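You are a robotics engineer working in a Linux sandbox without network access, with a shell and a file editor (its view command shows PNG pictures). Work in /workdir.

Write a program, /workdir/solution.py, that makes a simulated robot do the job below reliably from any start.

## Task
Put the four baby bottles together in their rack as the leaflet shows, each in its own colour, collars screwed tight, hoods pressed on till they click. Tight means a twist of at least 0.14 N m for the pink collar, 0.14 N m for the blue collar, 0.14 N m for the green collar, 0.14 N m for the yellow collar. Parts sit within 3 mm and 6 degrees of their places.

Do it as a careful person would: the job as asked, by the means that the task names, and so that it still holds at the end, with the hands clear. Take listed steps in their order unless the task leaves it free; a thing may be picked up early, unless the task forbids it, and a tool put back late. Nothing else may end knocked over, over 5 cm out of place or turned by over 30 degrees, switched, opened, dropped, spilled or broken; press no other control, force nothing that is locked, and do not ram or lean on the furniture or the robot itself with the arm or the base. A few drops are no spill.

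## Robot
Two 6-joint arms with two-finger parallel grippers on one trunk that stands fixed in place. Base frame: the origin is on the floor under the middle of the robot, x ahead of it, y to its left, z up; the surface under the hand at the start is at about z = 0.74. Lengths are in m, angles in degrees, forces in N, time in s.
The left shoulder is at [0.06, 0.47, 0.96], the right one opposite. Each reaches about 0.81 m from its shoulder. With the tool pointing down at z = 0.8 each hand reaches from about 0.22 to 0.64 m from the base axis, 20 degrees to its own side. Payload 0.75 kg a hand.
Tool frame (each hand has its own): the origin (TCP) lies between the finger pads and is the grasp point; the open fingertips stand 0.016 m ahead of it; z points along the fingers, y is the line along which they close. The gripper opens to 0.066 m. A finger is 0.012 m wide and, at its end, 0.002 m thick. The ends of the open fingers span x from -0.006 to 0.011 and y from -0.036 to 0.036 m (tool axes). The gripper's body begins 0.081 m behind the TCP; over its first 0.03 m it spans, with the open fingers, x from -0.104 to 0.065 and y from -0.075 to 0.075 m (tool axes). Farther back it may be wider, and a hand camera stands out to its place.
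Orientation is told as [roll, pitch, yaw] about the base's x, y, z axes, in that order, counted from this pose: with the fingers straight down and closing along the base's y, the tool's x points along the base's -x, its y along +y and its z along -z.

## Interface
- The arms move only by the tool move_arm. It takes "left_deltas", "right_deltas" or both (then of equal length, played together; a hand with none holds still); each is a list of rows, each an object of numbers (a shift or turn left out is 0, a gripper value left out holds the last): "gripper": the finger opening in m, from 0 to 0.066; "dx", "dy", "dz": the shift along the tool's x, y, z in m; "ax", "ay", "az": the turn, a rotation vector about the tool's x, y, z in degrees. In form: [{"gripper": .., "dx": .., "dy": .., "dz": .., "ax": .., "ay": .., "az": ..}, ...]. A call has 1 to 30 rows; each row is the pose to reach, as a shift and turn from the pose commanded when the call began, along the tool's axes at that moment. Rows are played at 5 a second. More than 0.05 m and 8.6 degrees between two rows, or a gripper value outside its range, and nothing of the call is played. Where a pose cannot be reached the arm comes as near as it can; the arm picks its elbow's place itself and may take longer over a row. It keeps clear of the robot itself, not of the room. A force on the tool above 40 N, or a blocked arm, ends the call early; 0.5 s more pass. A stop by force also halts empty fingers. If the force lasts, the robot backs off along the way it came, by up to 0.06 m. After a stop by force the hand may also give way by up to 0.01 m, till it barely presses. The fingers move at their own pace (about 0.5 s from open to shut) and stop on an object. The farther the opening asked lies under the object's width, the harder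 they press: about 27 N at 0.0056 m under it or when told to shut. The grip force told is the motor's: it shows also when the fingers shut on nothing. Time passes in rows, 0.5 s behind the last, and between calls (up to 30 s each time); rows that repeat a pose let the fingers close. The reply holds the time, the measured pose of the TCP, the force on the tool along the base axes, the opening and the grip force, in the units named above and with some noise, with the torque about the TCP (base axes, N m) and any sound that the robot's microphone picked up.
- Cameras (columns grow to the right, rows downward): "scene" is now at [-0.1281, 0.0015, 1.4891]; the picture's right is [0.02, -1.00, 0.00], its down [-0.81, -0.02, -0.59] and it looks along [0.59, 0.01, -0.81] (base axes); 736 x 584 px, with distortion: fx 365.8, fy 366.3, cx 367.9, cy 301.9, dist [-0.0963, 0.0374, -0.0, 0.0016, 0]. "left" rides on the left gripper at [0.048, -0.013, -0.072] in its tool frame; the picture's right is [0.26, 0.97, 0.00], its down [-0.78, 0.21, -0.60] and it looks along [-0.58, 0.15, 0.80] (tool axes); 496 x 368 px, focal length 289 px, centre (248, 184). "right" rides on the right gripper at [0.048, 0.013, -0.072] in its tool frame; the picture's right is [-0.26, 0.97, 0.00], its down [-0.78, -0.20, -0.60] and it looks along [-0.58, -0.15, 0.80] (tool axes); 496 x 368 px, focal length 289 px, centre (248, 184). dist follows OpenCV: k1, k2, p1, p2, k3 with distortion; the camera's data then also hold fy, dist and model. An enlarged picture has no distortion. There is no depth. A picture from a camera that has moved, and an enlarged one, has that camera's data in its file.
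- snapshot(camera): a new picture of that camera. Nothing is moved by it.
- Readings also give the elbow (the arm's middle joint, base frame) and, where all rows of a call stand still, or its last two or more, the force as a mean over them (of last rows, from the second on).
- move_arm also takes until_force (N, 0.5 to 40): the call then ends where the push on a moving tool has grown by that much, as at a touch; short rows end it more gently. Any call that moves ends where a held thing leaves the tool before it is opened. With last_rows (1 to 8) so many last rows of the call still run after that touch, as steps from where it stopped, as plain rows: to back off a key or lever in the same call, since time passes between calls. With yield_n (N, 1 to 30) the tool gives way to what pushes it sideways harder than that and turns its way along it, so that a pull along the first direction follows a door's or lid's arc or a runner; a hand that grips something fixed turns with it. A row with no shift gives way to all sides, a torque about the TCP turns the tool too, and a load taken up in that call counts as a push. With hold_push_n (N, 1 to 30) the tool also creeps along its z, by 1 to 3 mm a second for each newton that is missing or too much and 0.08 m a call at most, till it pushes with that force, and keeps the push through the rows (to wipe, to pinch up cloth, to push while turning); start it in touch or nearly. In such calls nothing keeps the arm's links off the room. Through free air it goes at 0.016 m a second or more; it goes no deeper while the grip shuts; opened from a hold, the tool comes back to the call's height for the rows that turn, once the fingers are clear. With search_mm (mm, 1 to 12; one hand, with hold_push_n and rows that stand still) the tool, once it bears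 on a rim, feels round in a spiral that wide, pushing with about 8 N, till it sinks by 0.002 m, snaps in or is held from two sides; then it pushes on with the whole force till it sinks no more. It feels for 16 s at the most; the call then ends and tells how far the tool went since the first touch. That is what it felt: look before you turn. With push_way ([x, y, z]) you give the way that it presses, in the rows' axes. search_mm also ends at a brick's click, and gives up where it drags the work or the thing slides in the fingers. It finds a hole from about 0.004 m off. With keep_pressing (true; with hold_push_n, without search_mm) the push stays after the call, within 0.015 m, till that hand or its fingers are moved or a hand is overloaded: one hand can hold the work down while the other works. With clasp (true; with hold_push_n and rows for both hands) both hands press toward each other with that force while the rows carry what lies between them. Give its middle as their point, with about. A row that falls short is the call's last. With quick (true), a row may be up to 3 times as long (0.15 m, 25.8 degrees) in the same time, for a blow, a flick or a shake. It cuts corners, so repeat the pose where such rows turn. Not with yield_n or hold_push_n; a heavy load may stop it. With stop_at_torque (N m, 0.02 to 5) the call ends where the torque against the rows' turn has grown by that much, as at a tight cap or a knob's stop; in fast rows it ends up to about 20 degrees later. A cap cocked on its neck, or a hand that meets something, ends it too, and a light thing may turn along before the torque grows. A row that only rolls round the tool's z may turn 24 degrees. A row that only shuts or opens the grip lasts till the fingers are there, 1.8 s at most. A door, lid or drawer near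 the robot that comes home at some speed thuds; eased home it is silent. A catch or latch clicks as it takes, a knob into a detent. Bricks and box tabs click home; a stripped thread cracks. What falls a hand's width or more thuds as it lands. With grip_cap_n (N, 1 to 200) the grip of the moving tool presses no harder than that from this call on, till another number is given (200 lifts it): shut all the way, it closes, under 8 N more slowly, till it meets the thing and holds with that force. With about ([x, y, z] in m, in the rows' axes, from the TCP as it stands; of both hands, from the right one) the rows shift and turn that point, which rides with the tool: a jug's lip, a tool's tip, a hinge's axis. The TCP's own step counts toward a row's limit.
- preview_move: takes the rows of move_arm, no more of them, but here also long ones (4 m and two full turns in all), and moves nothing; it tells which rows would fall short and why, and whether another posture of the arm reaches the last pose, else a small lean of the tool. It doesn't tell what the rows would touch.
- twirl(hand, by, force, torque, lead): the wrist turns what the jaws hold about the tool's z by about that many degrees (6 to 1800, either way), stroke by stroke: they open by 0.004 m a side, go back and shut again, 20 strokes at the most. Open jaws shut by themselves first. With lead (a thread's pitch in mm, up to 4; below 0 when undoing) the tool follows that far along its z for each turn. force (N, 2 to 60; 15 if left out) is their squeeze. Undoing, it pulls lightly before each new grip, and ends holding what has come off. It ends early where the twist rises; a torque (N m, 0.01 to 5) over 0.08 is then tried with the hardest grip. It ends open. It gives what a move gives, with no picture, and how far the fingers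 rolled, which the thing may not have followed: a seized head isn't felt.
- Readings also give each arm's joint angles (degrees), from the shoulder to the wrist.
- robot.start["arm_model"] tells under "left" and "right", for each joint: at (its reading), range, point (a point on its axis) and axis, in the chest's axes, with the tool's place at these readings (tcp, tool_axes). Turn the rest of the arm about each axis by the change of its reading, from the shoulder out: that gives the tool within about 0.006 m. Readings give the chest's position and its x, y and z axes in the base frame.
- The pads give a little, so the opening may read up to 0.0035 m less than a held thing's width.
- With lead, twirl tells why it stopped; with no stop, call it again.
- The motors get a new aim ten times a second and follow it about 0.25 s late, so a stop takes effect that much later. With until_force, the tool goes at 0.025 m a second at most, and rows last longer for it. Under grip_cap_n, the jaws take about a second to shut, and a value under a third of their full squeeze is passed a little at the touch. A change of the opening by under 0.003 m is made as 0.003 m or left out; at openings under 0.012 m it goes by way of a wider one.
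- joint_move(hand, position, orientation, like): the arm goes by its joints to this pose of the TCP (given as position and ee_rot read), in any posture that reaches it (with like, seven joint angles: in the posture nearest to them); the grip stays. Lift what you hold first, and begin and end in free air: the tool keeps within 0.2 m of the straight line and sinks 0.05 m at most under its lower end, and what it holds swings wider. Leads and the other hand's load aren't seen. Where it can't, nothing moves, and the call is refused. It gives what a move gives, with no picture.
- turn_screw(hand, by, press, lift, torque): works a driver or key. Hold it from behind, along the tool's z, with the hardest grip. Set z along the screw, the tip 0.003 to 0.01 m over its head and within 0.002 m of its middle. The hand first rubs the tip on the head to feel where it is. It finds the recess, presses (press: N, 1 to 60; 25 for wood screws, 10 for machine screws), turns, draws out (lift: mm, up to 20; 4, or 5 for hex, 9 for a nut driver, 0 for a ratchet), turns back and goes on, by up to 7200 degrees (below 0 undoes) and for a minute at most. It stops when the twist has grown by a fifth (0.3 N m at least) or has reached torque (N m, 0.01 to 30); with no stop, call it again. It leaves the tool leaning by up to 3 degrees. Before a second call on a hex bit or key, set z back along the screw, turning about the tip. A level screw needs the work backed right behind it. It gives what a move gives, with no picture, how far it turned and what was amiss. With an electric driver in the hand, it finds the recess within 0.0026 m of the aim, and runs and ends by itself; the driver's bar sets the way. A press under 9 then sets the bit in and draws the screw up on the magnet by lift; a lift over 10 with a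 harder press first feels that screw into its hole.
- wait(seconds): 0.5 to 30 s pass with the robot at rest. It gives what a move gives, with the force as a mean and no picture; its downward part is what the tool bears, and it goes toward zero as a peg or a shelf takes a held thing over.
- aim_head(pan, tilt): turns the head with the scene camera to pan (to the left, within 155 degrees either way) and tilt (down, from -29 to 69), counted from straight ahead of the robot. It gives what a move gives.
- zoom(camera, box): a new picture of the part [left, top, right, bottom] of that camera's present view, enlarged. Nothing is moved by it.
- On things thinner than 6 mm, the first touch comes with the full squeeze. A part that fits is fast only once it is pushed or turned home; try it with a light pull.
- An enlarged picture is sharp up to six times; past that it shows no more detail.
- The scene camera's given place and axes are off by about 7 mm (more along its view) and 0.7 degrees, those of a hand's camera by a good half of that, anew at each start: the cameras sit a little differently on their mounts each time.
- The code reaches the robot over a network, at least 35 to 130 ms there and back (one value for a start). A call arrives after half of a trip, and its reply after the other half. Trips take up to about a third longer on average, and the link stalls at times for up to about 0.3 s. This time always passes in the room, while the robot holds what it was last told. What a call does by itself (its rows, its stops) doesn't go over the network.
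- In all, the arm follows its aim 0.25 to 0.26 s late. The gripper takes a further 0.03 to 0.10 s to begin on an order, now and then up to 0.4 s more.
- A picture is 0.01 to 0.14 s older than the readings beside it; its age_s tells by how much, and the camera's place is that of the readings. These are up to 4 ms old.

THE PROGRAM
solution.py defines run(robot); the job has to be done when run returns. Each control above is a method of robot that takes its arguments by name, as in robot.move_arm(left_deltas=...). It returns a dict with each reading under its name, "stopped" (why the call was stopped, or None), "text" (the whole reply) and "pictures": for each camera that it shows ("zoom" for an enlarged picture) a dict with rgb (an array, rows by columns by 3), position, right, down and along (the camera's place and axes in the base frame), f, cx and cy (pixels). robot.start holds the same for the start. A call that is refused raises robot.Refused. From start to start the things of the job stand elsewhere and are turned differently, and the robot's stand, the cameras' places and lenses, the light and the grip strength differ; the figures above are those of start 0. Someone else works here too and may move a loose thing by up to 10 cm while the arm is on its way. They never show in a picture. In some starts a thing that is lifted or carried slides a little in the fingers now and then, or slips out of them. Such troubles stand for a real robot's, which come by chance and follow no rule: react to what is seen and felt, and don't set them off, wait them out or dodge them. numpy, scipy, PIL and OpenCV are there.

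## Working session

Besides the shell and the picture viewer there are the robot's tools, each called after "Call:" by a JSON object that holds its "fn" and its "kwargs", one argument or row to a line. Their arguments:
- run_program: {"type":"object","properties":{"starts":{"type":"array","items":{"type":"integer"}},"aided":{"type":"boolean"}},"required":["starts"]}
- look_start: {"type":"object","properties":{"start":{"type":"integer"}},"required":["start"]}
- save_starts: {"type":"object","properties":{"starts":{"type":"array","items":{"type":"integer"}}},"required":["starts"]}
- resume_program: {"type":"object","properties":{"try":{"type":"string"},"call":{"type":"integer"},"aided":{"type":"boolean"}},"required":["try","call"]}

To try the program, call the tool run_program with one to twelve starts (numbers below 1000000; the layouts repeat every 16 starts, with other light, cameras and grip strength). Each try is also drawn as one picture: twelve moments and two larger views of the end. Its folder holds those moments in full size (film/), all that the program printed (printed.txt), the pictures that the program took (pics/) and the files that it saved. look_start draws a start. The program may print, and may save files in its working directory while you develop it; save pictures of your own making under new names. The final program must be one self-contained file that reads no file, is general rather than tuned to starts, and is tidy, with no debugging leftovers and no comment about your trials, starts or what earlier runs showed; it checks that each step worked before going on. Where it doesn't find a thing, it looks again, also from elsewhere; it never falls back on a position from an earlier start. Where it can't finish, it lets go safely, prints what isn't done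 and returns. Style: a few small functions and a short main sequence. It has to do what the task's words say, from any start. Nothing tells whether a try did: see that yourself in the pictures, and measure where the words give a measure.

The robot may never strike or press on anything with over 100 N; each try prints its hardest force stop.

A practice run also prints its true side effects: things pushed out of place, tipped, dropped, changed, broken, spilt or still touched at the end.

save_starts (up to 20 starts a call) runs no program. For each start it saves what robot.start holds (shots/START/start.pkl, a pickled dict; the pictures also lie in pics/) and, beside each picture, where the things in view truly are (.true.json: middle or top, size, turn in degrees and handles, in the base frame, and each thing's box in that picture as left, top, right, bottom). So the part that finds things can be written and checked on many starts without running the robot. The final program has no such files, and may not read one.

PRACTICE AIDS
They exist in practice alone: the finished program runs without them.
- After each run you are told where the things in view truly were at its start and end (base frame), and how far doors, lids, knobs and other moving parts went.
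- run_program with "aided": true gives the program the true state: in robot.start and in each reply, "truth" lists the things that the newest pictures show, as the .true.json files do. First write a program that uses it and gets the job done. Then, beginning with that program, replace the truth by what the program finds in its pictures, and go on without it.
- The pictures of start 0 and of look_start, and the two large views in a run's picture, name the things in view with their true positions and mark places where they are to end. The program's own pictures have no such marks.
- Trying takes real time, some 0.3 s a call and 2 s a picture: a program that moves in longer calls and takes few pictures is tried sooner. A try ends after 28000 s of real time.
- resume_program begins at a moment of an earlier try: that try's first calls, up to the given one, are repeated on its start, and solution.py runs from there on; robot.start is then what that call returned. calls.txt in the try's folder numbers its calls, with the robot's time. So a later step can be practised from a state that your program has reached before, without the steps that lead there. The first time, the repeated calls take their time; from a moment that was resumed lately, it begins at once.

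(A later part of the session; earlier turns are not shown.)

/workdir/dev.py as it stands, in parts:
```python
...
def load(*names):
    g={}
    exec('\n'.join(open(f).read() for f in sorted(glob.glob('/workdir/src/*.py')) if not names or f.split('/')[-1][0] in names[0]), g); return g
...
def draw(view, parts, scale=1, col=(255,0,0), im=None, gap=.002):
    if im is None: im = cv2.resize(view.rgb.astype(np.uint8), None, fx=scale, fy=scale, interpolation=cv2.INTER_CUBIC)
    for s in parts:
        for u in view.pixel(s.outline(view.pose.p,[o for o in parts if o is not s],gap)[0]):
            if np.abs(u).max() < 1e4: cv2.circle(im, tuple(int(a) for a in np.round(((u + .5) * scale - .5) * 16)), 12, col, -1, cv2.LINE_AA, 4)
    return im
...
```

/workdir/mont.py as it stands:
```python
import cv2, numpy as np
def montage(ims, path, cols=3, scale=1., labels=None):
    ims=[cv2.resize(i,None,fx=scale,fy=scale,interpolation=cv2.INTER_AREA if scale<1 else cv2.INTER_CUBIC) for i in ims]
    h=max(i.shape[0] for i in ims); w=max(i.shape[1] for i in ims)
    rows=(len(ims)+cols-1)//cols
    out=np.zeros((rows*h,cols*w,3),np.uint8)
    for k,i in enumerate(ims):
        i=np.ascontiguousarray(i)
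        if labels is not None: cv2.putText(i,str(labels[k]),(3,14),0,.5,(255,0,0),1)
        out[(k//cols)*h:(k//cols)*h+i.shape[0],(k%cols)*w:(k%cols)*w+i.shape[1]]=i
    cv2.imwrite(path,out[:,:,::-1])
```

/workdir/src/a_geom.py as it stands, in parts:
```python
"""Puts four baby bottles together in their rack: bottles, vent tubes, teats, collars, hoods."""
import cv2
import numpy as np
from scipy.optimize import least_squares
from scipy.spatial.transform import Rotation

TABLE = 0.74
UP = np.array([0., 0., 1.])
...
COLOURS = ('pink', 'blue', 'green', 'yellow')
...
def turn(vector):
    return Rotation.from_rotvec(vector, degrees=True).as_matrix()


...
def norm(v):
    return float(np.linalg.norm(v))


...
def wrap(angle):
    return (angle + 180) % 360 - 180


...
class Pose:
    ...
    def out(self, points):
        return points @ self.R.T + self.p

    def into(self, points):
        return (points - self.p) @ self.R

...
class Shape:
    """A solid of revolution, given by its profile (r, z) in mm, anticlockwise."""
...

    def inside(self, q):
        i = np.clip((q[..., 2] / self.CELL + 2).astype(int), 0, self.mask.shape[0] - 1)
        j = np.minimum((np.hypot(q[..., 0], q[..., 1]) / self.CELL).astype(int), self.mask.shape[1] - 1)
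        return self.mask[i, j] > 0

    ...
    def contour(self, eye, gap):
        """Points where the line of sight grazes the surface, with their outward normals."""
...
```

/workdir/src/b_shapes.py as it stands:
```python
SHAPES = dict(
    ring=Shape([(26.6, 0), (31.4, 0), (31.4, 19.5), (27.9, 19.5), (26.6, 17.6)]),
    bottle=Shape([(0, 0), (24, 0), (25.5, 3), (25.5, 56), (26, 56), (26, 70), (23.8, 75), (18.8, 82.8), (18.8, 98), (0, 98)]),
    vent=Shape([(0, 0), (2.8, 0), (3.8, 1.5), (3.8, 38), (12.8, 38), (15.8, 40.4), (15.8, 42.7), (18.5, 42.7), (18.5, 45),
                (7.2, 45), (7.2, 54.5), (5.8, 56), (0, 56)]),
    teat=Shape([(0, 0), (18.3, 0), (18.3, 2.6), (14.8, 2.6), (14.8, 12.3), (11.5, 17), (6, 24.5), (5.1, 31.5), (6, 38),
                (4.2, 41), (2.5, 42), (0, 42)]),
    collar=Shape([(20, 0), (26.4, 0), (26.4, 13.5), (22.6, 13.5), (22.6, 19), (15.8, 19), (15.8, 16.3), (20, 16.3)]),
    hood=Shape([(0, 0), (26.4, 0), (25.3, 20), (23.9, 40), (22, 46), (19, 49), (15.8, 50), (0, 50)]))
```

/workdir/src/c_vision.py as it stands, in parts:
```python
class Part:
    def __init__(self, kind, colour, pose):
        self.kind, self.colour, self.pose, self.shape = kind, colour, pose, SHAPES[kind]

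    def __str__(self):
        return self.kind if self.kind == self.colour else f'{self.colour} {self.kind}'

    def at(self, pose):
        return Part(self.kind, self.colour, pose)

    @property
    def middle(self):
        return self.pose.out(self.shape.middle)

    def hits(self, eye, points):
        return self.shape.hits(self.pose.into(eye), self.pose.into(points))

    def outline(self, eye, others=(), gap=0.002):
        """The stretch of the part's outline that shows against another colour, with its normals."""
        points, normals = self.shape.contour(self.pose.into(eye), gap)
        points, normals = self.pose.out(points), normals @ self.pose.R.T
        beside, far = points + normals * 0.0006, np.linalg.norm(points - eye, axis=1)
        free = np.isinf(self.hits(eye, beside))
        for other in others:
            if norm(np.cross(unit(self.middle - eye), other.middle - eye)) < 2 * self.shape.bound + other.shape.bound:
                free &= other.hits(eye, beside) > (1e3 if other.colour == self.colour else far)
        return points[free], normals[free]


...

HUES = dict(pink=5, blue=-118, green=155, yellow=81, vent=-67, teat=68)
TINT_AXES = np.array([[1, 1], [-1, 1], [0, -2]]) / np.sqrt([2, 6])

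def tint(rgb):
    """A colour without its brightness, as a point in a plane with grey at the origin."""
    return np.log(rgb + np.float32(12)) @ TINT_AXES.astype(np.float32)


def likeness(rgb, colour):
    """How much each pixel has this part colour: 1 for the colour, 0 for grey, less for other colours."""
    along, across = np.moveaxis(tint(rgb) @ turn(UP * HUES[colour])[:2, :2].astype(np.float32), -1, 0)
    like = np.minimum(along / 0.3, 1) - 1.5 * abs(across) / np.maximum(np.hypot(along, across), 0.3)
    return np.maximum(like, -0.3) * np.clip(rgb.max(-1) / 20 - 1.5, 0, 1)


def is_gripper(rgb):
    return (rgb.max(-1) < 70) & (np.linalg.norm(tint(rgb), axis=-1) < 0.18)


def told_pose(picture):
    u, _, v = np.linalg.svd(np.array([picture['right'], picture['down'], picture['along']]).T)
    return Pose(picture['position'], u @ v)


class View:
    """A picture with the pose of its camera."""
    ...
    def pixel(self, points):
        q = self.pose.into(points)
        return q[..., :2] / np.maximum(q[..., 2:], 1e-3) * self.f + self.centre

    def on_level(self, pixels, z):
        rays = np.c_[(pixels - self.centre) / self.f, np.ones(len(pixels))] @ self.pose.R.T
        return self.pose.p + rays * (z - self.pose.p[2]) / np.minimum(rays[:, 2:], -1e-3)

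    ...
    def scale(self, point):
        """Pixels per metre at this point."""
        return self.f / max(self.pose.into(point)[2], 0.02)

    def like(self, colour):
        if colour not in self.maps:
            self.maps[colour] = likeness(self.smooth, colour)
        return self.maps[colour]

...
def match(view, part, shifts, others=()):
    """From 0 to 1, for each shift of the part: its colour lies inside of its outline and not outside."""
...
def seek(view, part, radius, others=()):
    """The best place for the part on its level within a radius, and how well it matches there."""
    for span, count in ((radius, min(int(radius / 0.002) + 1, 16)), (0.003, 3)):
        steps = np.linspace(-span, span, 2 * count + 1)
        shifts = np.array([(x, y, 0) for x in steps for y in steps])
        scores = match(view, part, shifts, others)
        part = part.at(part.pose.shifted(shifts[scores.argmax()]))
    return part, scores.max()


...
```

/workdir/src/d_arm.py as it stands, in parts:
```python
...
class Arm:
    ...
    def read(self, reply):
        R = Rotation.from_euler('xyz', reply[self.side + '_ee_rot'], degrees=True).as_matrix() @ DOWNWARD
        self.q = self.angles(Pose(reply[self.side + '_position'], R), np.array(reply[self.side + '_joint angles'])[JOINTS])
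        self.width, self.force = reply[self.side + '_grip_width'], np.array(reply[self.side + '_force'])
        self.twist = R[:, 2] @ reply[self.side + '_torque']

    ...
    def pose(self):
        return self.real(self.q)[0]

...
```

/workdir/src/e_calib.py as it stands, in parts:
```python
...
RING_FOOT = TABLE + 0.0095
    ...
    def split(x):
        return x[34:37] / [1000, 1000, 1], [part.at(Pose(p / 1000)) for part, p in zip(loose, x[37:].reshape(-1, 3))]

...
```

Call:
{"fn": "run_program", "kwargs": {
  "starts": [16,18,23,28,29,30],
  "aided": true
}}

```text
start 16: the program ran to its end; ended at 8 s after 7 calls; force stops 0; side effects: none; picture: runs/016_start16/film.png
truly, at the start (base frame, m): bottle rack middle [0.469, 0.14, 0.754], turned -74.0 degrees; pink feeding bottle middle [0.567, 0.327, 0.793], turned -119.0 degrees; vent tube middle [0.495, -0.335, 0.768], turned 104.0 degrees; teat middle [0.351, -0.168, 0.765], turned -90.0 degrees; blue feeding bottle middle [0.477, 0.453, 0.793], turned -73.0 degrees; vent tube middle [0.567, -0.084, 0.782], turned -90.0 degrees; teat middle [0.423, -0.085, 0.765], turned -90.0 degrees; green feeding bottle middle [0.565, 0.497, 0.793], turned -69.0 degrees; vent tube middle [0.619, -0.17, 0.768], turned -5.0 degrees; teat middle [0.424, -0.251, 0.765], turned -90.0 degrees; yellow feeding bottle middle [0.566, 0.412, 0.793], turned -44.0 degrees; vent tube middle [0.495, -0.167, 0.782], turned -90.0 degrees; teat middle [0.579, -0.336, 0.761], turned -127.0 degrees; pink collar middle [0.35, -0.267, 0.753], turned -36.0 degrees; pink hood middle [0.354, 0.495, 0.769], turned -179.0 degrees; blue collar middle [0.495, -0.084, 0.753], turned -90.0 degrees
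truly, at the end (base frame, m): bottle rack middle [0.469, 0.14, 0.754], turned -74.0 degrees; pink feeding bottle middle [0.567, 0.327, 0.793], turned -119.0 degrees; vent tube middle [0.495, -0.335, 0.768], turned 104.0 degrees; teat middle [0.351, -0.168, 0.765], turned -90.0 degrees; blue feeding bottle middle [0.477, 0.453, 0.793], turned -73.0 degrees; vent tube middle [0.567, -0.084, 0.782], turned -90.0 degrees; teat middle [0.423, -0.085, 0.765], turned -90.0 degrees; green feeding bottle middle [0.565, 0.497, 0.793], turned -69.0 degrees; vent tube middle [0.619, -0.17, 0.768], turned -5.0 degrees; teat middle [0.424, -0.251, 0.765], turned -90.0 degrees; yellow feeding bottle middle [0.566, 0.412, 0.793], turned -44.0 degrees; vent tube middle [0.495, -0.167, 0.782], turned -90.0 degrees; teat middle [0.579, -0.336, 0.761], turned -127.0 degrees; pink collar middle [0.35, -0.267, 0.753], turned -36.0 degrees; pink hood middle [0.354, 0.495, 0.769], turned -179.0 degrees; blue collar middle [0.495, -0.084, 0.753], turned -90.0 degrees

start 18: the program ran to its end; ended at 7 s after 7 calls; force stops 0; side effects: none; picture: runs/016_start18/film.png
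truly, at the start (base frame, m): bottle rack middle [0.441, -0.019, 0.754], turned -97.0 degrees; pink feeding bottle middle [0.56, 0.172, 0.793], turned -120.0 degrees; vent tube middle [0.482, -0.497, 0.768], turned 47.0 degrees; teat middle [0.348, -0.319, 0.765], turned 71.0 degrees; blue feeding bottle middle [0.449, 0.353, 0.793], turned -69.0 degrees; vent tube middle [0.577, -0.235, 0.782], turned -90.0 degrees; teat middle [0.433, -0.235, 0.765], turned -90.0 degrees; green feeding bottle middle [0.56, 0.342, 0.793], turned -70.0 degrees; vent tube middle [0.624, -0.305, 0.768], turned -113.0 degrees; teat middle [0.43, -0.415, 0.765], turned 0.0 degrees; yellow feeding bottle middle [0.56, 0.257, 0.793], turned -45.0 degrees; vent tube middle [0.505, -0.318, 0.782], turned -90.0 degrees; teat middle [0.504, -0.401, 0.765], turned -90.0 degrees; pink collar middle [0.36, -0.4, 0.753], turned -90.0 degrees; pink hood middle [0.359, 0.332, 0.769], turned 26.0 degrees; blue collar middle [0.505, -0.235, 0.753], turned -90.0 degrees
truly, at the end (base frame, m): bottle rack middle [0.441, -0.019, 0.754], turned -97.0 degrees; pink feeding bottle middle [0.56, 0.172, 0.793], turned -120.0 degrees; vent tube middle [0.482, -0.497, 0.768], turned 47.0 degrees; teat middle [0.348, -0.319, 0.765], turned 71.0 degrees; blue feeding bottle middle [0.449, 0.353, 0.793], turned -69.0 degrees; vent tube middle [0.577, -0.235, 0.782], turned -90.0 degrees; teat middle [0.433, -0.235, 0.765], turned -90.0 degrees; green feeding bottle middle [0.56, 0.342, 0.793], turned -70.0 degrees; vent tube middle [0.624, -0.305, 0.768], turned -113.0 degrees; teat middle [0.43, -0.415, 0.765], turned 0.0 degrees; yellow feeding bottle middle [0.56, 0.257, 0.793], turned -45.0 degrees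; vent tube middle [0.505, -0.318, 0.782], turned -90.0 degrees; teat middle [0.504, -0.401, 0.765], turned -90.0 degrees; pink collar middle [0.36, -0.4, 0.753], turned -90.0 degrees; pink hood middle [0.359, 0.332, 0.769], turned 26.0 degrees; blue collar middle [0.505, -0.235, 0.753], turned -90.0 degrees

start 23: the program ran to its end; ended at 8 s after 7 calls; force stops 0; side effects: none; picture: runs/016_start23/film.png
truly, at the start (base frame, m): bottle rack middle [0.457, 0.019, 0.754], turned -92.0 degrees; pink feeding bottle middle [0.56, 0.172, 0.793], turned -120.0 degrees; vent tube middle [0.581, -0.445, 0.772], turned -81.0 degrees; teat middle [0.357, -0.323, 0.765], turned -90.0 degrees; blue feeding bottle middle [0.454, 0.332, 0.793], turned -174.0 degrees; vent tube middle [0.573, -0.24, 0.782], turned -90.0 degrees; teat middle [0.429, -0.24, 0.765], turned -90.0 degrees; green feeding bottle middle [0.56, 0.342, 0.793], turned -70.0 degrees; vent tube middle [0.635, -0.284, 0.768], turned 40.0 degrees; teat middle [0.445, -0.422, 0.765], turned 32.0 degrees; yellow feeding bottle middle [0.643, 0.356, 0.789], turned 23.0 degrees; vent tube middle [0.501, -0.323, 0.782], turned -90.0 degrees; teat middle [0.464, -0.489, 0.761], turned -77.0 degrees; pink collar middle [0.369, -0.415, 0.753], turned 103.0 degrees; pink hood middle [0.37, 0.342, 0.769], turned -90.0 degrees; blue collar middle [0.501, -0.24, 0.753], turned -90.0 degrees
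truly, at the end (base frame, m): bottle rack middle [0.457, 0.019, 0.754], turned -92.0 degrees; pink feeding bottle middle [0.56, 0.172, 0.793], turned -120.0 degrees; vent tube middle [0.581, -0.445, 0.772], turned -81.0 degrees; teat middle [0.357, -0.323, 0.765], turned -90.0 degrees; blue feeding bottle middle [0.454, 0.332, 0.793], turned -174.0 degrees; vent tube middle [0.573, -0.24, 0.782], turned -90.0 degrees; teat middle [0.429, -0.24, 0.765], turned -90.0 degrees; green feeding bottle middle [0.56, 0.342, 0.793], turned -70.0 degrees; vent tube middle [0.635, -0.284, 0.768], turned 40.0 degrees; teat middle [0.445, -0.422, 0.765], turned 32.0 degrees; yellow feeding bottle middle [0.643, 0.356, 0.789], turned 23.0 degrees; vent tube middle [0.501, -0.323, 0.782], turned -90.0 degrees; teat middle [0.464, -0.489, 0.761], turned -77.0 degrees; pink collar middle [0.369, -0.415, 0.753], turned 103.0 degrees; pink hood middle [0.37, 0.342, 0.769], turned -90.0 degrees; blue collar middle [0.501, -0.24, 0.753], turned -90.0 degrees

start 28: the program ran to its end; ended at 7 s after 7 calls; force stops 0; side effects: none; picture: runs/016_start28/film.png
truly, at the start (base frame, m): bottle rack middle [0.606, 0.048, 0.754], turned -74.0 degrees; pink feeding bottle middle [0.634, 0.22, 0.793], turned -121.0 degrees; vent tube middle [0.584, -0.428, 0.752], turned -166.0 degrees; teat middle [0.457, -0.273, 0.765], turned -90.0 degrees; blue feeding bottle middle [0.525, 0.347, 0.793], turned -99.0 degrees; vent tube middle [0.673, -0.19, 0.782], turned -90.0 degrees; teat middle [0.529, -0.19, 0.765], turned -90.0 degrees; green feeding bottle middle [0.638, 0.39, 0.793], turned -71.0 degrees; vent tube middle [0.673, -0.308, 0.756], turned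 175.0 degrees; teat middle [0.541, -0.342, 0.765], turned 15.0 degrees; yellow feeding bottle middle [0.636, 0.305, 0.793], turned -46.0 degrees; vent tube middle [0.601, -0.273, 0.782], turned -90.0 degrees; teat middle [0.61, -0.333, 0.765], turned -124.0 degrees; pink collar middle [0.466, -0.436, 0.749], turned 88.0 degrees; pink hood middle [0.448, 0.395, 0.769], turned -91.0 degrees; blue collar middle [0.601, -0.19, 0.753], turned -90.0 degrees
truly, at the end (base frame, m): bottle rack middle [0.606, 0.048, 0.754], turned -74.0 degrees; pink feeding bottle middle [0.634, 0.22, 0.793], turned -121.0 degrees; vent tube middle [0.584, -0.428, 0.752], turned -166.0 degrees; teat middle [0.457, -0.273, 0.765], turned -90.0 degrees; blue feeding bottle middle [0.525, 0.347, 0.793], turned -99.0 degrees; vent tube middle [0.673, -0.19, 0.782], turned -90.0 degrees; teat middle [0.529, -0.19, 0.765], turned -90.0 degrees; green feeding bottle middle [0.638, 0.39, 0.793], turned -71.0 degrees; vent tube middle [0.673, -0.308, 0.756], turned 175.0 degrees; teat middle [0.541, -0.342, 0.765], turned 15.0 degrees; yellow feeding bottle middle [0.636, 0.305, 0.793], turned -46.0 degrees; vent tube middle [0.601, -0.273, 0.782], turned -90.0 degrees; teat middle [0.61, -0.333, 0.765], turned -124.0 degrees; pink collar middle [0.466, -0.436, 0.749], turned 88.0 degrees; pink hood middle [0.448, 0.395, 0.769], turned -91.0 degrees; blue collar middle [0.601, -0.19, 0.753], turned -90.0 degrees

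start 29: the program ran to its end; ended at 8 s after 7 calls; force stops 0; side effects: none; picture: runs/016_start29/film.png
truly, at the start (base frame, m): bottle rack middle [0.399, 0.092, 0.754], turned -108.0 degrees; pink feeding bottle middle [0.51, 0.272, 0.793], turned -120.0 degrees; vent tube middle [0.489, -0.37, 0.768], turned -123.0 degrees; teat middle [0.287, -0.202, 0.765], turned -13.0 degrees; blue feeding bottle middle [0.344, 0.433, 0.793], turned 171.0 degrees; vent tube middle [0.523, -0.14, 0.782], turned -90.0 degrees; teat middle [0.379, -0.14, 0.765], turned -90.0 degrees; green feeding bottle middle [0.479, 0.449, 0.793], turned -10.0 degrees; vent tube middle [0.523, -0.223, 0.782], turned -90.0 degrees; teat middle [0.379, -0.306, 0.765], turned -90.0 degrees; yellow feeding bottle middle [0.51, 0.357, 0.793], turned -45.0 degrees; vent tube middle [0.451, -0.223, 0.782], turned -90.0 degrees; teat middle [0.416, -0.398, 0.761], turned 91.0 degrees; pink collar middle [0.307, -0.306, 0.753], turned -90.0 degrees; pink hood middle [0.363, 0.517, 0.765], turned 91.0 degrees; blue collar middle [0.451, -0.14, 0.753], turned -90.0 degrees
truly, at the end (base frame, m): bottle rack middle [0.399, 0.092, 0.754], turned -108.0 degrees; pink feeding bottle middle [0.51, 0.272, 0.793], turned -120.0 degrees; vent tube middle [0.489, -0.37, 0.768], turned -123.0 degrees; teat middle [0.287, -0.202, 0.765], turned -13.0 degrees; blue feeding bottle middle [0.344, 0.433, 0.793], turned 171.0 degrees; vent tube middle [0.523, -0.14, 0.782], turned -90.0 degrees; teat middle [0.379, -0.14, 0.765], turned -90.0 degrees; green feeding bottle middle [0.479, 0.449, 0.793], turned -10.0 degrees; vent tube middle [0.523, -0.223, 0.782], turned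 -90.0 degrees; teat middle [0.379, -0.306, 0.765], turned -90.0 degrees; yellow feeding bottle middle [0.51, 0.357, 0.793], turned -45.0 degrees; vent tube middle [0.451, -0.223, 0.782], turned -90.0 degrees; teat middle [0.416, -0.398, 0.761], turned 91.0 degrees; pink collar middle [0.307, -0.306, 0.753], turned -90.0 degrees; pink hood middle [0.363, 0.517, 0.765], turned 91.0 degrees; blue collar middle [0.451, -0.14, 0.753], turned -90.0 degrees

start 30: the program ran to its end; ended at 8 s after 7 calls; force stops 0; side effects: none; picture: runs/016_start30/film.png
truly, at the start (base frame, m): bottle rack middle [0.537, 0.048, 0.754], turned 86.0 degrees; pink feeding bottle middle [0.61, 0.222, 0.793], turned -120.0 degrees; vent tube middle [0.61, -0.351, 0.782], turned -90.0 degrees; teat middle [0.395, -0.266, 0.765], turned -90.0 degrees; blue feeding bottle middle [0.522, 0.363, 0.793], turned -91.0 degrees; vent tube middle [0.611, -0.185, 0.782], turned -90.0 degrees; teat middle [0.467, -0.184, 0.765], turned -90.0 degrees; green feeding bottle middle [0.449, 0.464, 0.789], turned -102.0 degrees; vent tube middle [0.611, -0.268, 0.782], turned -90.0 degrees; teat middle [0.431, -0.435, 0.761], turned -121.0 degrees; yellow feeding bottle middle [0.691, 0.433, 0.789], turned -56.0 degrees; vent tube middle [0.539, -0.267, 0.782], turned -90.0 degrees; teat middle [0.499, -0.366, 0.765], turned 88.0 degrees; pink collar middle [0.394, -0.349, 0.753], turned -90.0 degrees; pink hood middle [0.42, 0.392, 0.769], turned -90.0 degrees; blue collar middle [0.539, -0.184, 0.753], turned -90.0 degrees
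truly, at the end (base frame, m): bottle rack middle [0.537, 0.048, 0.754], turned 86.0 degrees; pink feeding bottle middle [0.61, 0.222, 0.793], turned -120.0 degrees; vent tube middle [0.61, -0.351, 0.782], turned -90.0 degrees; teat middle [0.395, -0.266, 0.765], turned -90.0 degrees; blue feeding bottle middle [0.522, 0.363, 0.793], turned -91.0 degrees; vent tube middle [0.611, -0.185, 0.782], turned -90.0 degrees; teat middle [0.467, -0.184, 0.765], turned -90.0 degrees; green feeding bottle middle [0.449, 0.464, 0.789], turned -102.0 degrees; vent tube middle [0.611, -0.268, 0.782], turned -90.0 degrees; teat middle [0.431, -0.435, 0.761], turned -121.0 degrees; yellow feeding bottle middle [0.691, 0.433, 0.789], turned -56.0 degrees; vent tube middle [0.539, -0.267, 0.782], turned -90.0 degrees; teat middle [0.499, -0.366, 0.765], turned 88.0 degrees; pink collar middle [0.394, -0.349, 0.753], turned -90.0 degrees; pink hood middle [0.42, 0.392, 0.769], turned -90.0 degrees; blue collar middle [0.539, -0.184, 0.753], turned -90.0 degrees
```

```bash
cd /workdir; python3 - <<'E'
s=open('src/a_geom.py').read()
s=s.replace("    def inside(self, q):",'''    def rests(self):
        """The ways it can lie on a flat top, upright first: the lean of its axis and the height of its middle."""
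        hull = ConvexHull(np.vstack([self.points, self.points * [-1, 1]]) - [0, self.height / 2])
        lengths = np.linalg.norm(np.diff(hull.points[hull.simplices], axis=1)[:, 0], axis=1)
        return [(0., self.height / 2)] + [(np.degrees(np.arccos(-nz)), -depth) for (nr, nz, depth), length
                                          in zip(hull.equations, lengths) if nr > -0.01 and nz > -0.9 and length > 0.013]

    def inside(self, q):''')
s=s.replace("from scipy.spatial.transform","from scipy.spatial import ConvexHull\nfrom scipy.spatial.transform")
open('src/a_geom.py','w').write(s)
s=open('src/b_shapes.py').read()
s=s.replace("hood=Shape([(0, 0), (26.4, 0), (25.3, 20), (23.9, 40), (22, 46), (19, 49), (15.8, 50), (0, 50)])","hood=Shape([(0, 0), (26.4, 0), (24.2, 41), (22.6, 46), (19.6, 49), (16, 50), (0, 50)])")
open('src/b_shapes.py','w').write(s)
s=open('src/c_vision.py').read()
s=s.replace('''    def at(self, pose):
        return Part(self.kind, self.colour, pose)
''','''    def at(self, pose):
        return Part(self.kind, self.colour, pose)

    def shifted(self, by):
        return self.at(self.pose.shifted(by))
''')
s=s.replace("part = part.at(part.pose.shifted(shifts[scores.argmax()]))","part = part.shifted(shifts[scores.argmax()])")
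open('src/c_vision.py','w').write(s)
E
git mv 2>/dev/null; mv src/e_calib.py src/f_calib.py
cat > src/e_survey.py <<'E'


# ---------------------------------------------------------------- finding the parts

FLOOR = TABLE + 0.003
ALL_PARTS = [(kind, c) for kind in ('ring', 'bottle', 'collar', 'hood') for c in COLOURS] + [('vent', 'vent'), ('teat', 'teat')] * 4


def on_table(points):
    return (abs(points[..., 0] - 0.49) < 0.29) & (abs(points[..., 1]) < 0.7)


def patches(view, colour, known):
    """For each patch of the colour that no known part covers, a grid of pixels over it."""
    mask = (view.like(colour) > 0.55).astype(np.uint8)
    for part in known:
        points, normals = part.shape.contour(part.pose.into(view.pose.p), 0.006)
        hull = cv2.convexHull(view.pixel(part.pose.out(points + 0.003 * normals)).astype(np.int32))
        if abs(wrap(HUES[part.colour] - HUES[colour])) < 20:
            cv2.fillConvexPoly(mask, hull, 0)
    mask = cv2.morphologyEx(mask, cv2.MORPH_OPEN, np.ones((3, 3)))
    for left, top, width, height, area in cv2.connectedComponentsWithStats(mask)[2][1:]:
        middle = view.on_level(np.array([[left + width / 2, top + height / 2]]), FLOOR + 0.02)[0]
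        mm = view.scale(middle) / 1000
        if 200 < area / mm ** 2 < 20000 and on_table(middle):
            yield np.mgrid[left:left + width:2.5 * mm, top:top + height:2.5 * mm].reshape(2, -1).T


def guesses(view, kind, colour, pixels, rests, known):
    """The parts of this kind that might make a patch, each with its match."""
    for lean, height in rests:
        places = view.on_level(pixels, (RING_FOOT if kind == 'ring' else FLOOR) + height)
        found = []
        for yaw in range(0, 360 if 0 < lean < 179 else 1, 15):
            part = Part(kind, colour, Pose(places.mean(0), turn(UP * yaw) @ turn([0, lean, 0])))
            part = part.shifted(places.mean(0) - part.middle)
            scores = match(view, part, places - part.middle)
            found.append((scores.max(), part.shifted(places[scores.argmax()] - part.middle)))
        score, part = max(found, key=lambda f: f[0])
        if score > 0.3:
            yield seek(view, part, 0.002, known)


def overlap(a, b):
    return norm((a.middle - b.middle)[:2]) < 0.7 * (a.shape.radius + b.shape.radius)


def find_parts(views, wanted, known):
    """Finds the wanted parts: first the clear and upright ones, then those that lie or are partly hidden."""
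    wanted, found = list(wanted), []
    for any_way, least in ((False, 0.7), (False, 0.65), (True, 0.55), (True, 0.42)):
        options = []
        for view, colour in itertools.product(views, {c for _, c in wanted}):
            for pixels, kind in itertools.product(patches(view, colour, known + found), {k for k, c in wanted if c == colour}):
                rests = SHAPES[kind].rests()[:None if any_way and kind != 'ring' else 1]
                options += guesses(view, kind, colour, pixels, rests, known + found)
        for part, score in sorted(options, key=lambda o: (0.5 - o[1]) * o[0].shape.bound):
            if score > least and (part.kind, part.colour) in wanted and not any(overlap(part, p) for p in known + found):
                wanted.remove((part.kind, part.colour))
                part.score = score
                found.append(part)
    return found
E
sed -i 's/^import cv2$/import itertools\n\nimport cv2/' src/a_geom.py
cat > t8.py <<'E'
from dev import *
import time
print({k:np.round(s.rests(),3).tolist() for k,s in SHAPES.items()})
ims=[]
for d in sorted(glob.glob('runs/006_*')+glob.glob('runs/016_*')):
    if len(sys.argv)>1 and d.split('start')[1] not in sys.argv[1].split(','): continue
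    D=pickle.load(open(d+'/data.pkl','rb')); T=D[0][1]
    V=[View(p,told_pose(p)) for p,_ in D[1:]]; t=time.process_time(); F=find_parts(V,ALL_PARTS,[]); t=time.process_time()-t
    errs=[];bad=[]
    for x in T:
        n=x['name'].split(); kind={'tube':'vent'}.get(n[-1],n[-1]); col=n[0] if n[0] in COLOURS else kind
        if kind=='rack': continue
        c=[p for p in F if (p.kind,p.colour)==(kind,col)]
        p=min(c,key=lambda p:norm(p.middle[:2]-x['centre'][:2])) if c else None
        if not p or norm(p.middle[:2]-x['centre'][:2])>.03 or abs(p.pose.lean-x['tilt'])>20: bad.append((x['name'],x['centre'],x['tilt'],p and round(p.pose.lean)))
    print(d,len(F),f'{t:.1f}s','low',[(str(p),round(float(p.score),2),round(p.pose.lean)) for p in F if p.score<.7 or p.pose.lean],'BAD',bad)
    ims+=[draw(v,F,1,gap=.004) for v in V]
if len(sys.argv)>1: montage(ims,'v/a.png',3,.7)
E
python3 t8.py
```

```text
{'ring': [[0.0, 0.01], [90.0, 0.031], [180.0, 0.01]], 'bottle': [[0.0, 0.049], [89.459, 0.026], [180.0, 0.049], [90.0, 0.026], [104.421, 0.03]], 'vent': [[0.0, 0.028], [70.364, 0.012], [139.103, 0.025]], 'teat': [[0.0, 0.021], [109.16, 0.011]], 'collar': [[0.0, 0.01], [180.0, 0.01], [90.0, 0.026]], 'hood': [[0.0, 0.025], [93.071, 0.025], [180.0, 0.025]]}
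runs/006_start1 24 3.0s low [('vent', 0.88, 70)] BAD []
runs/006_start10 23 3.4s low [('vent', 0.69, 0), ('green collar', 0.67, 0), ('vent', 0.67, 0), ('vent', 0.65, 0), ('green hood', 0.46, 93)] BAD [('vent tube', [0.634, -0.52, 0.768], 0, 0), ('green feeding bottle', [0.61, 0.292, 0.793], 0, None), ('teat', [0.412, -0.576, 0.761], 0, 0), ('teat', [0.551, -0.456, 0.765], 0, 0)]
runs/006_start11 24 2.7s low [('vent', 0.55, 70)] BAD [('pink feeding bottle', [0.66, 0.272, 0.793], 0, 0), ('vent tube', [0.651, -0.37, 0.768], 0, 0), ('blue feeding bottle', [0.565, 0.407, 0.793], 0, 0), ('green feeding bottle', [0.66, 0.442, 0.793], 0, 0), ('yellow feeding bottle', [0.66, 0.357, 0.793], 0, 0), ('vent tube', [0.613, -0.26, 0.756], 70, 70)]
runs/006_start4 24 2.5s low [('vent', 0.69, 0), ('vent', 0.68, 0), ('vent', 0.98, 70)] BAD [('vent tube', [0.573, -0.14, 0.782], 0, 0)]
runs/006_start5 24 4.8s low [('vent', 1.0, 70), ('vent', 0.83, 70), ('vent', 0.81, 70), ('green hood', 0.52, 93)] BAD []
runs/006_start6 24 2.6s low [('vent', 0.68, 0), ('vent', 0.67, 0)] BAD []
runs/006_start8 24 3.6s low [('vent', 0.66, 0), ('vent', 1.0, 70), ('vent', 0.88, 70)] BAD [('vent tube', [0.574, -0.249, 0.756], 70, 70), ('vent tube', [0.505, -0.218, 0.782], 0, 0)]
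runs/006_start9 23 2.2s low [('vent', 0.69, 0), ('vent', 0.74, 139)] BAD [('vent tube', [0.538, -0.385, 0.756], 70, 139), ('vent tube', [0.501, -0.373, 0.782], 0, 139)]
runs/016_start16 24 2.1s low [('vent', 0.69, 0)] BAD []
runs/016_start18 23 2.2s low [('vent', 0.69, 0), ('vent', 0.67, 0)] BAD []
runs/016_start23 24 2.1s low [('vent', 0.69, 0), ('vent', 0.68, 0)] BAD [('vent tube', [0.573, -0.24, 0.782], 0, 0), ('green feeding bottle', [0.56, 0.342, 0.793], 0, 0), ('yellow feeding bottle', [0.643, 0.356, 0.789], 0, 0), ('vent tube', [0.501, -0.323, 0.782], 0, 0)]
runs/016_start28 24 2.8s low [('vent', 0.99, 70), ('vent', 0.89, 70), ('vent', 0.88, 70)] BAD [('pink feeding bottle', [0.634, 0.22, 0.793], 0, 0), ('blue feeding bottle', [0.525, 0.347, 0.793], 0, 0), ('vent tube', [0.673, -0.19, 0.782], 0, 0), ('green feeding bottle', [0.638, 0.39, 0.793], 0, 0), ('yellow feeding bottle', [0.636, 0.305, 0.793], 0, 0), ('vent tube', [0.601, -0.273, 0.782], 0, 70), ('pink hood', [0.448, 0.395, 0.769], 0, 0)]
runs/016_start29 24 2.2s low [('vent', 0.69, 0), ('vent', 0.69, 0), ('vent', 0.67, 0)] BAD []
runs/016_start30 24 2.8s low [('vent', 0.69, 0), ('vent', 0.69, 0), ('vent', 0.69, 0), ('vent', 0.65, 0)] BAD []
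```

```bash
cd /workdir; python3 t8.py 10,9,28,11 >/dev/null
```

```text
(no output)
```

View /workdir/v/a.png

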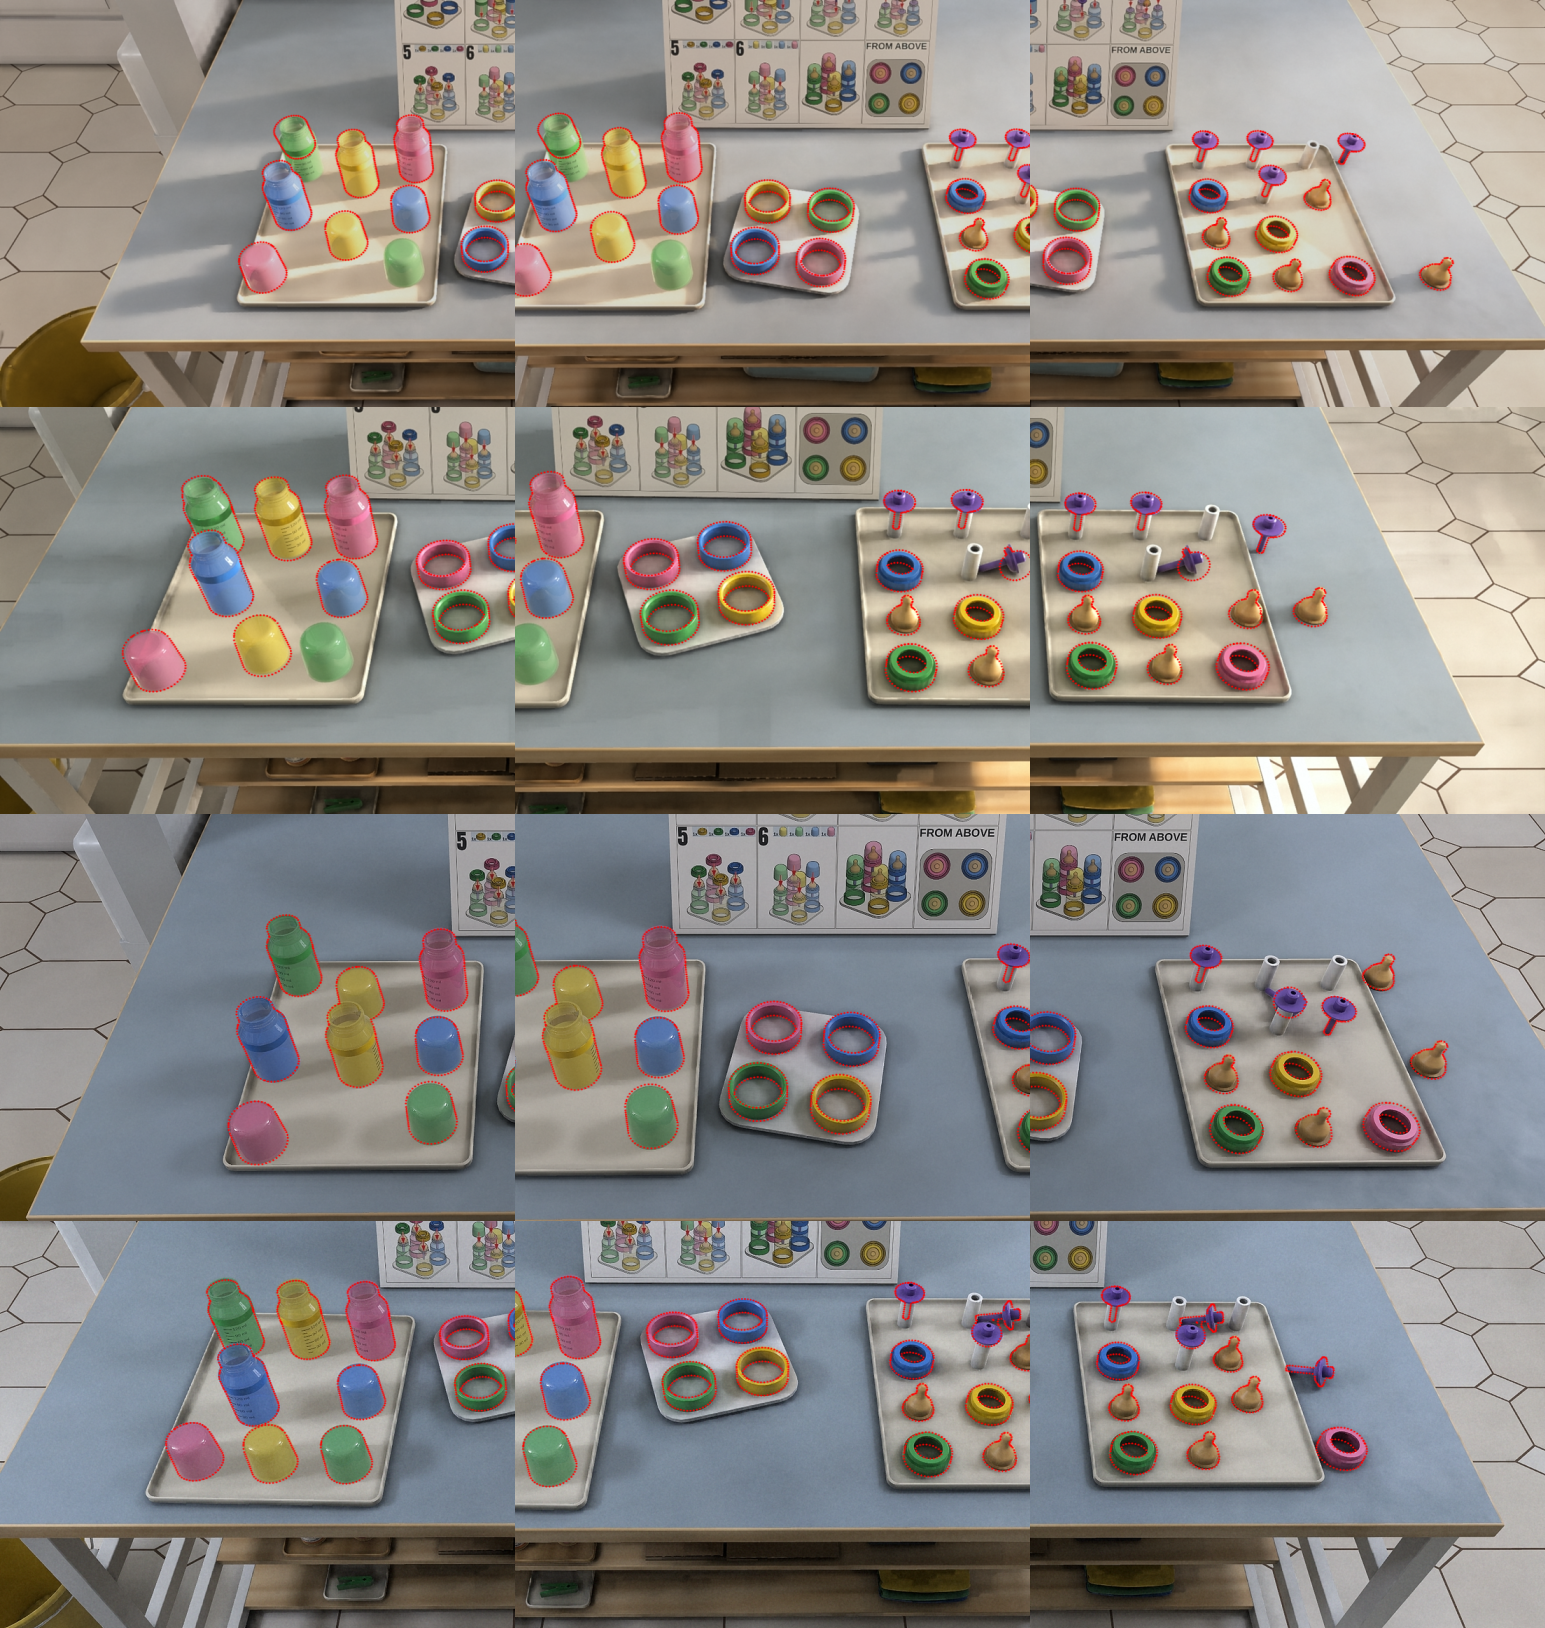

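```bash
cd /workdir; python3 - <<'E'
s=open('src/c_vision.py').read()
s=s.replace("HUES = dict(pink=5, blue=-118, green=155, yellow=81, vent=-67, teat=68)\n","HUES = dict(pink=(5, 15), blue=(-118, 10), green=(147, 20), yellow=(82, 5), vent=(-67, 10), teat=(68, 5))\n")
a=s.index("    along, across = np.moveaxis(tint"); b=s.index("def is_gripper")
s=s[:a]+'''    (hue, leeway), (u, v) = HUES[colour], np.moveaxis(tint(rgb), -1, 0)
    off = np.radians(np.maximum(abs(wrap(np.degrees(np.arctan2(v, u)) - hue)) - leeway, 0))
    like = np.minimum(np.hypot(u, v) / 0.3, 1) * (np.cos(off) - 1.5 * np.sin(off))
    return np.maximum(like, -0.3) * np.clip(rgb.max(-1) / 20 - 1.5, 0, 1)


def alike(colour, other):
    return abs(HUES[colour][0] - HUES[other][0]) < 20


'''+s[b:]
s=s.replace("""        points, normals = self.pose.out(points), normals @ self.pose.R.T
""","""        shown = points[:, 2] > (HOLDER_DEPTH if self.kind == 'vent' and self.pose.lean < 30 else -1)
        points, normals = self.pose.out(points[shown]), normals[shown] @ self.pose.R.T
""")
s=s.replace("(1e3 if other.colour == self.colour else far)","(1e3 if alike(other.colour, self.colour) else far)")
s=s.replace("\n\nclass Part:","HOLDER_DEPTH = 0.036\n\n\nclass Part:",1) if s.startswith("\n\nclass Part:") else 1/0
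open('src/c_vision.py','w').write(s)
s=open('src/e_survey.py').read()
s=s.replace("abs(wrap(HUES[part.colour] - HUES[colour])) < 20","alike(part.colour, colour)")
a=s.index("def guesses(")
s=s[:a]+'''def guesses(view, kind, colour, pixels, rests, known):
    """The parts of this kind that might make a patch, each with its match and its weight of evidence."""
    for lean, height in rests:
        places = view.on_level(pixels, dict(ring=RING_FOOT, vent=FLOOR + 0.006 * (lean == 0)).get(kind, FLOOR) + height)
        found = []
        for yaw in range(0, 360 if 0 < lean < 179 else 1, 15):
            part = Part(kind, colour, Pose(places.mean(0), turn(UP * yaw) @ turn([0, lean, 0])))
            part = part.shifted(places.mean(0) - part.middle)
            scores = match(view, part, places - part.middle)
            found.append((scores.max(), part.shifted(places[scores.argmax()] - part.middle)))
        score, part = max(found, key=lambda f: f[0])
        if score > 0.3:
            part, score = seek(view, part, 0.002, known)
            pixels_round = view.pixel(part.outline(view.pose.p, known)[0])
            length = cv2.arcLength(cv2.convexHull(pixels_round.astype(np.float32)), True) if len(pixels_round) else 0
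            yield part, score, (score - 0.45) * length / view.scale(part.middle)


def overlap(a, b):
    return norm((a.middle - b.middle) * [1, 1, 0.7]) < 0.7 * (a.shape.radius + b.shape.radius)


def find_parts(views, wanted, known):
    """Finds the wanted parts: first the clear ones as they usually stand or lie, then the rest."""
    wanted, found = list(wanted), []
    for usual, least in ((True, 0.75), (True, 0.6), (False, 0.55), (False, 0.45)):
        options = []
        for view, colour in itertools.product(views, sorted({c for _, c in wanted})):
            for pixels, kind in itertools.product(patches(view, colour, known + found), sorted({k for k, c in wanted if c == colour})):
                rests = SHAPES[kind].rests()[:1 + (kind == 'vent') if usual or kind == 'ring' else None]
                options += guesses(view, kind, colour, pixels, rests, known + found)
        for part, score, _ in sorted(options, key=lambda option: -option[2]):
            if score > least and (part.kind, part.colour) in wanted and not any(overlap(part, p) for p in known + found):
                wanted.remove((part.kind, part.colour))
                part.score = score
                found.append(part)
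    return found
'''
open('src/e_survey.py','w').write(s)
s=open('t8.py').read()
s=s.replace("print({k:np.round(s.rests(),3).tolist() for k,s in SHAPES.items()})\n","").replace(">.03 or",">.04 or").replace("p.score<.7 or","p.score<.75 or")
open('t8.py','w').write(s)
E
tail -3 src/b_shapes.py; python3 t8.py
```

```text
    hood=Shape([(0, 0), (26.4, 0), (24.2, 41), (22.6, 46), (19.6, 49), (16, 50), (0, 50)]))


{'ring': [[0.0, 0.01], [90.0, 0.031], [180.0, 0.01]], 'bottle': [[0.0, 0.049], [89.459, 0.026], [180.0, 0.049], [90.0, 0.026], [104.421, 0.03]], 'vent': [[0.0, 0.028], [70.364, 0.012], [139.103, 0.025]], 'teat': [[0.0, 0.021], [109.16, 0.011]], 'collar': [[0.0, 0.01], [180.0, 0.01], [90.0, 0.026]], 'hood': [[0.0, 0.025], [93.071, 0.025], [180.0, 0.025]]}
runs/006_start1 24 2.7s low [('vent', 0.88, 70)] BAD []
runs/006_start10 23 3.4s low [('vent', 0.69, 0), ('green collar', 0.67, 0), ('vent', 0.67, 0), ('vent', 0.65, 0), ('green hood', 0.46, 93)] BAD [('vent tube', [0.634, -0.52, 0.768], 0, 0), ('green feeding bottle', [0.61, 0.292, 0.793], 0, None), ('teat', [0.412, -0.576, 0.761], 0, 0), ('teat', [0.551, -0.456, 0.765], 0, 0)]
runs/006_start11 24 2.6s low [('vent', 0.55, 70)] BAD [('pink feeding bottle', [0.66, 0.272, 0.793], 0, 0), ('vent tube', [0.651, -0.37, 0.768], 0, 0), ('blue feeding bottle', [0.565, 0.407, 0.793], 0, 0), ('green feeding bottle', [0.66, 0.442, 0.793], 0, 0), ('yellow feeding bottle', [0.66, 0.357, 0.793], 0, 0), ('vent tube', [0.613, -0.26, 0.756], 70, 70)]
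runs/006_start4 24 2.5s low [('vent', 0.69, 0), ('vent', 0.68, 0), ('vent', 0.98, 70)] BAD [('vent tube', [0.573, -0.14, 0.782], 0, 0)]
runs/006_start5 24 4.5s low [('vent', 1.0, 70), ('vent', 0.83, 70), ('vent', 0.81, 70), ('green hood', 0.52, 93)] BAD []
runs/006_start6 24 2.6s low [('vent', 0.68, 0), ('vent', 0.67, 0)] BAD []
runs/006_start8 24 3.2s low [('vent', 0.66, 0), ('vent', 1.0, 70), ('vent', 0.88, 70)] BAD [('vent tube', [0.574, -0.249, 0.756], 70, 70), ('vent tube', [0.505, -0.218, 0.782], 0, 0)]
runs/006_start9 23 2.2s low [('vent', 0.69, 0), ('vent', 0.74, 139)] BAD [('vent tube', [0.538, -0.385, 0.756], 70, 139), ('vent tube', [0.501, -0.373, 0.782], 0, 139)]
runs/016_start16 24 1.9s low [('vent', 0.69, 0)] BAD []
runs/016_start18 23 2.0s low [('vent', 0.69, 0), ('vent', 0.67, 0)] BAD []
runs/016_start23 24 2.1s low [('vent', 0.69, 0), ('vent', 0.68, 0)] BAD [('vent tube', [0.573, -0.24, 0.782], 0, 0), ('green feeding bottle', [0.56, 0.342, 0.793], 0, 0), ('yellow feeding bottle', [0.643, 0.356, 0.789], 0, 0), ('vent tube', [0.501, -0.323, 0.782], 0, 0)]
runs/016_start28 24 2.8s low [('vent', 0.99, 70), ('vent', 0.89, 70), ('vent', 0.88, 70)] BAD [('pink feeding bottle', [0.634, 0.22, 0.793], 0, 0), ('blue feeding bottle', [0.525, 0.347, 0.793], 0, 0), ('vent tube', [0.673, -0.19, 0.782], 0, 0), ('green feeding bottle', [0.638, 0.39, 0.793], 0, 0), ('yellow feeding bottle', [0.636, 0.305, 0.793], 0, 0), ('vent tube', [0.601, -0.273, 0.782], 0, 70), ('pink hood', [0.448, 0.395, 0.769], 0, 0)]
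runs/016_start29 24 1.9s low [('vent', 0.69, 0), ('vent', 0.69, 0), ('vent', 0.67, 0)] BAD []
runs/016_start30 24 2.7s low [('vent', 0.69, 0), ('vent', 0.69, 0), ('vent', 0.69, 0), ('vent', 0.65, 0)] BAD []Traceback (most recent call last):
  File "<stdin>", line 20, in <module>
ZeroDivisionError: division by zero
```

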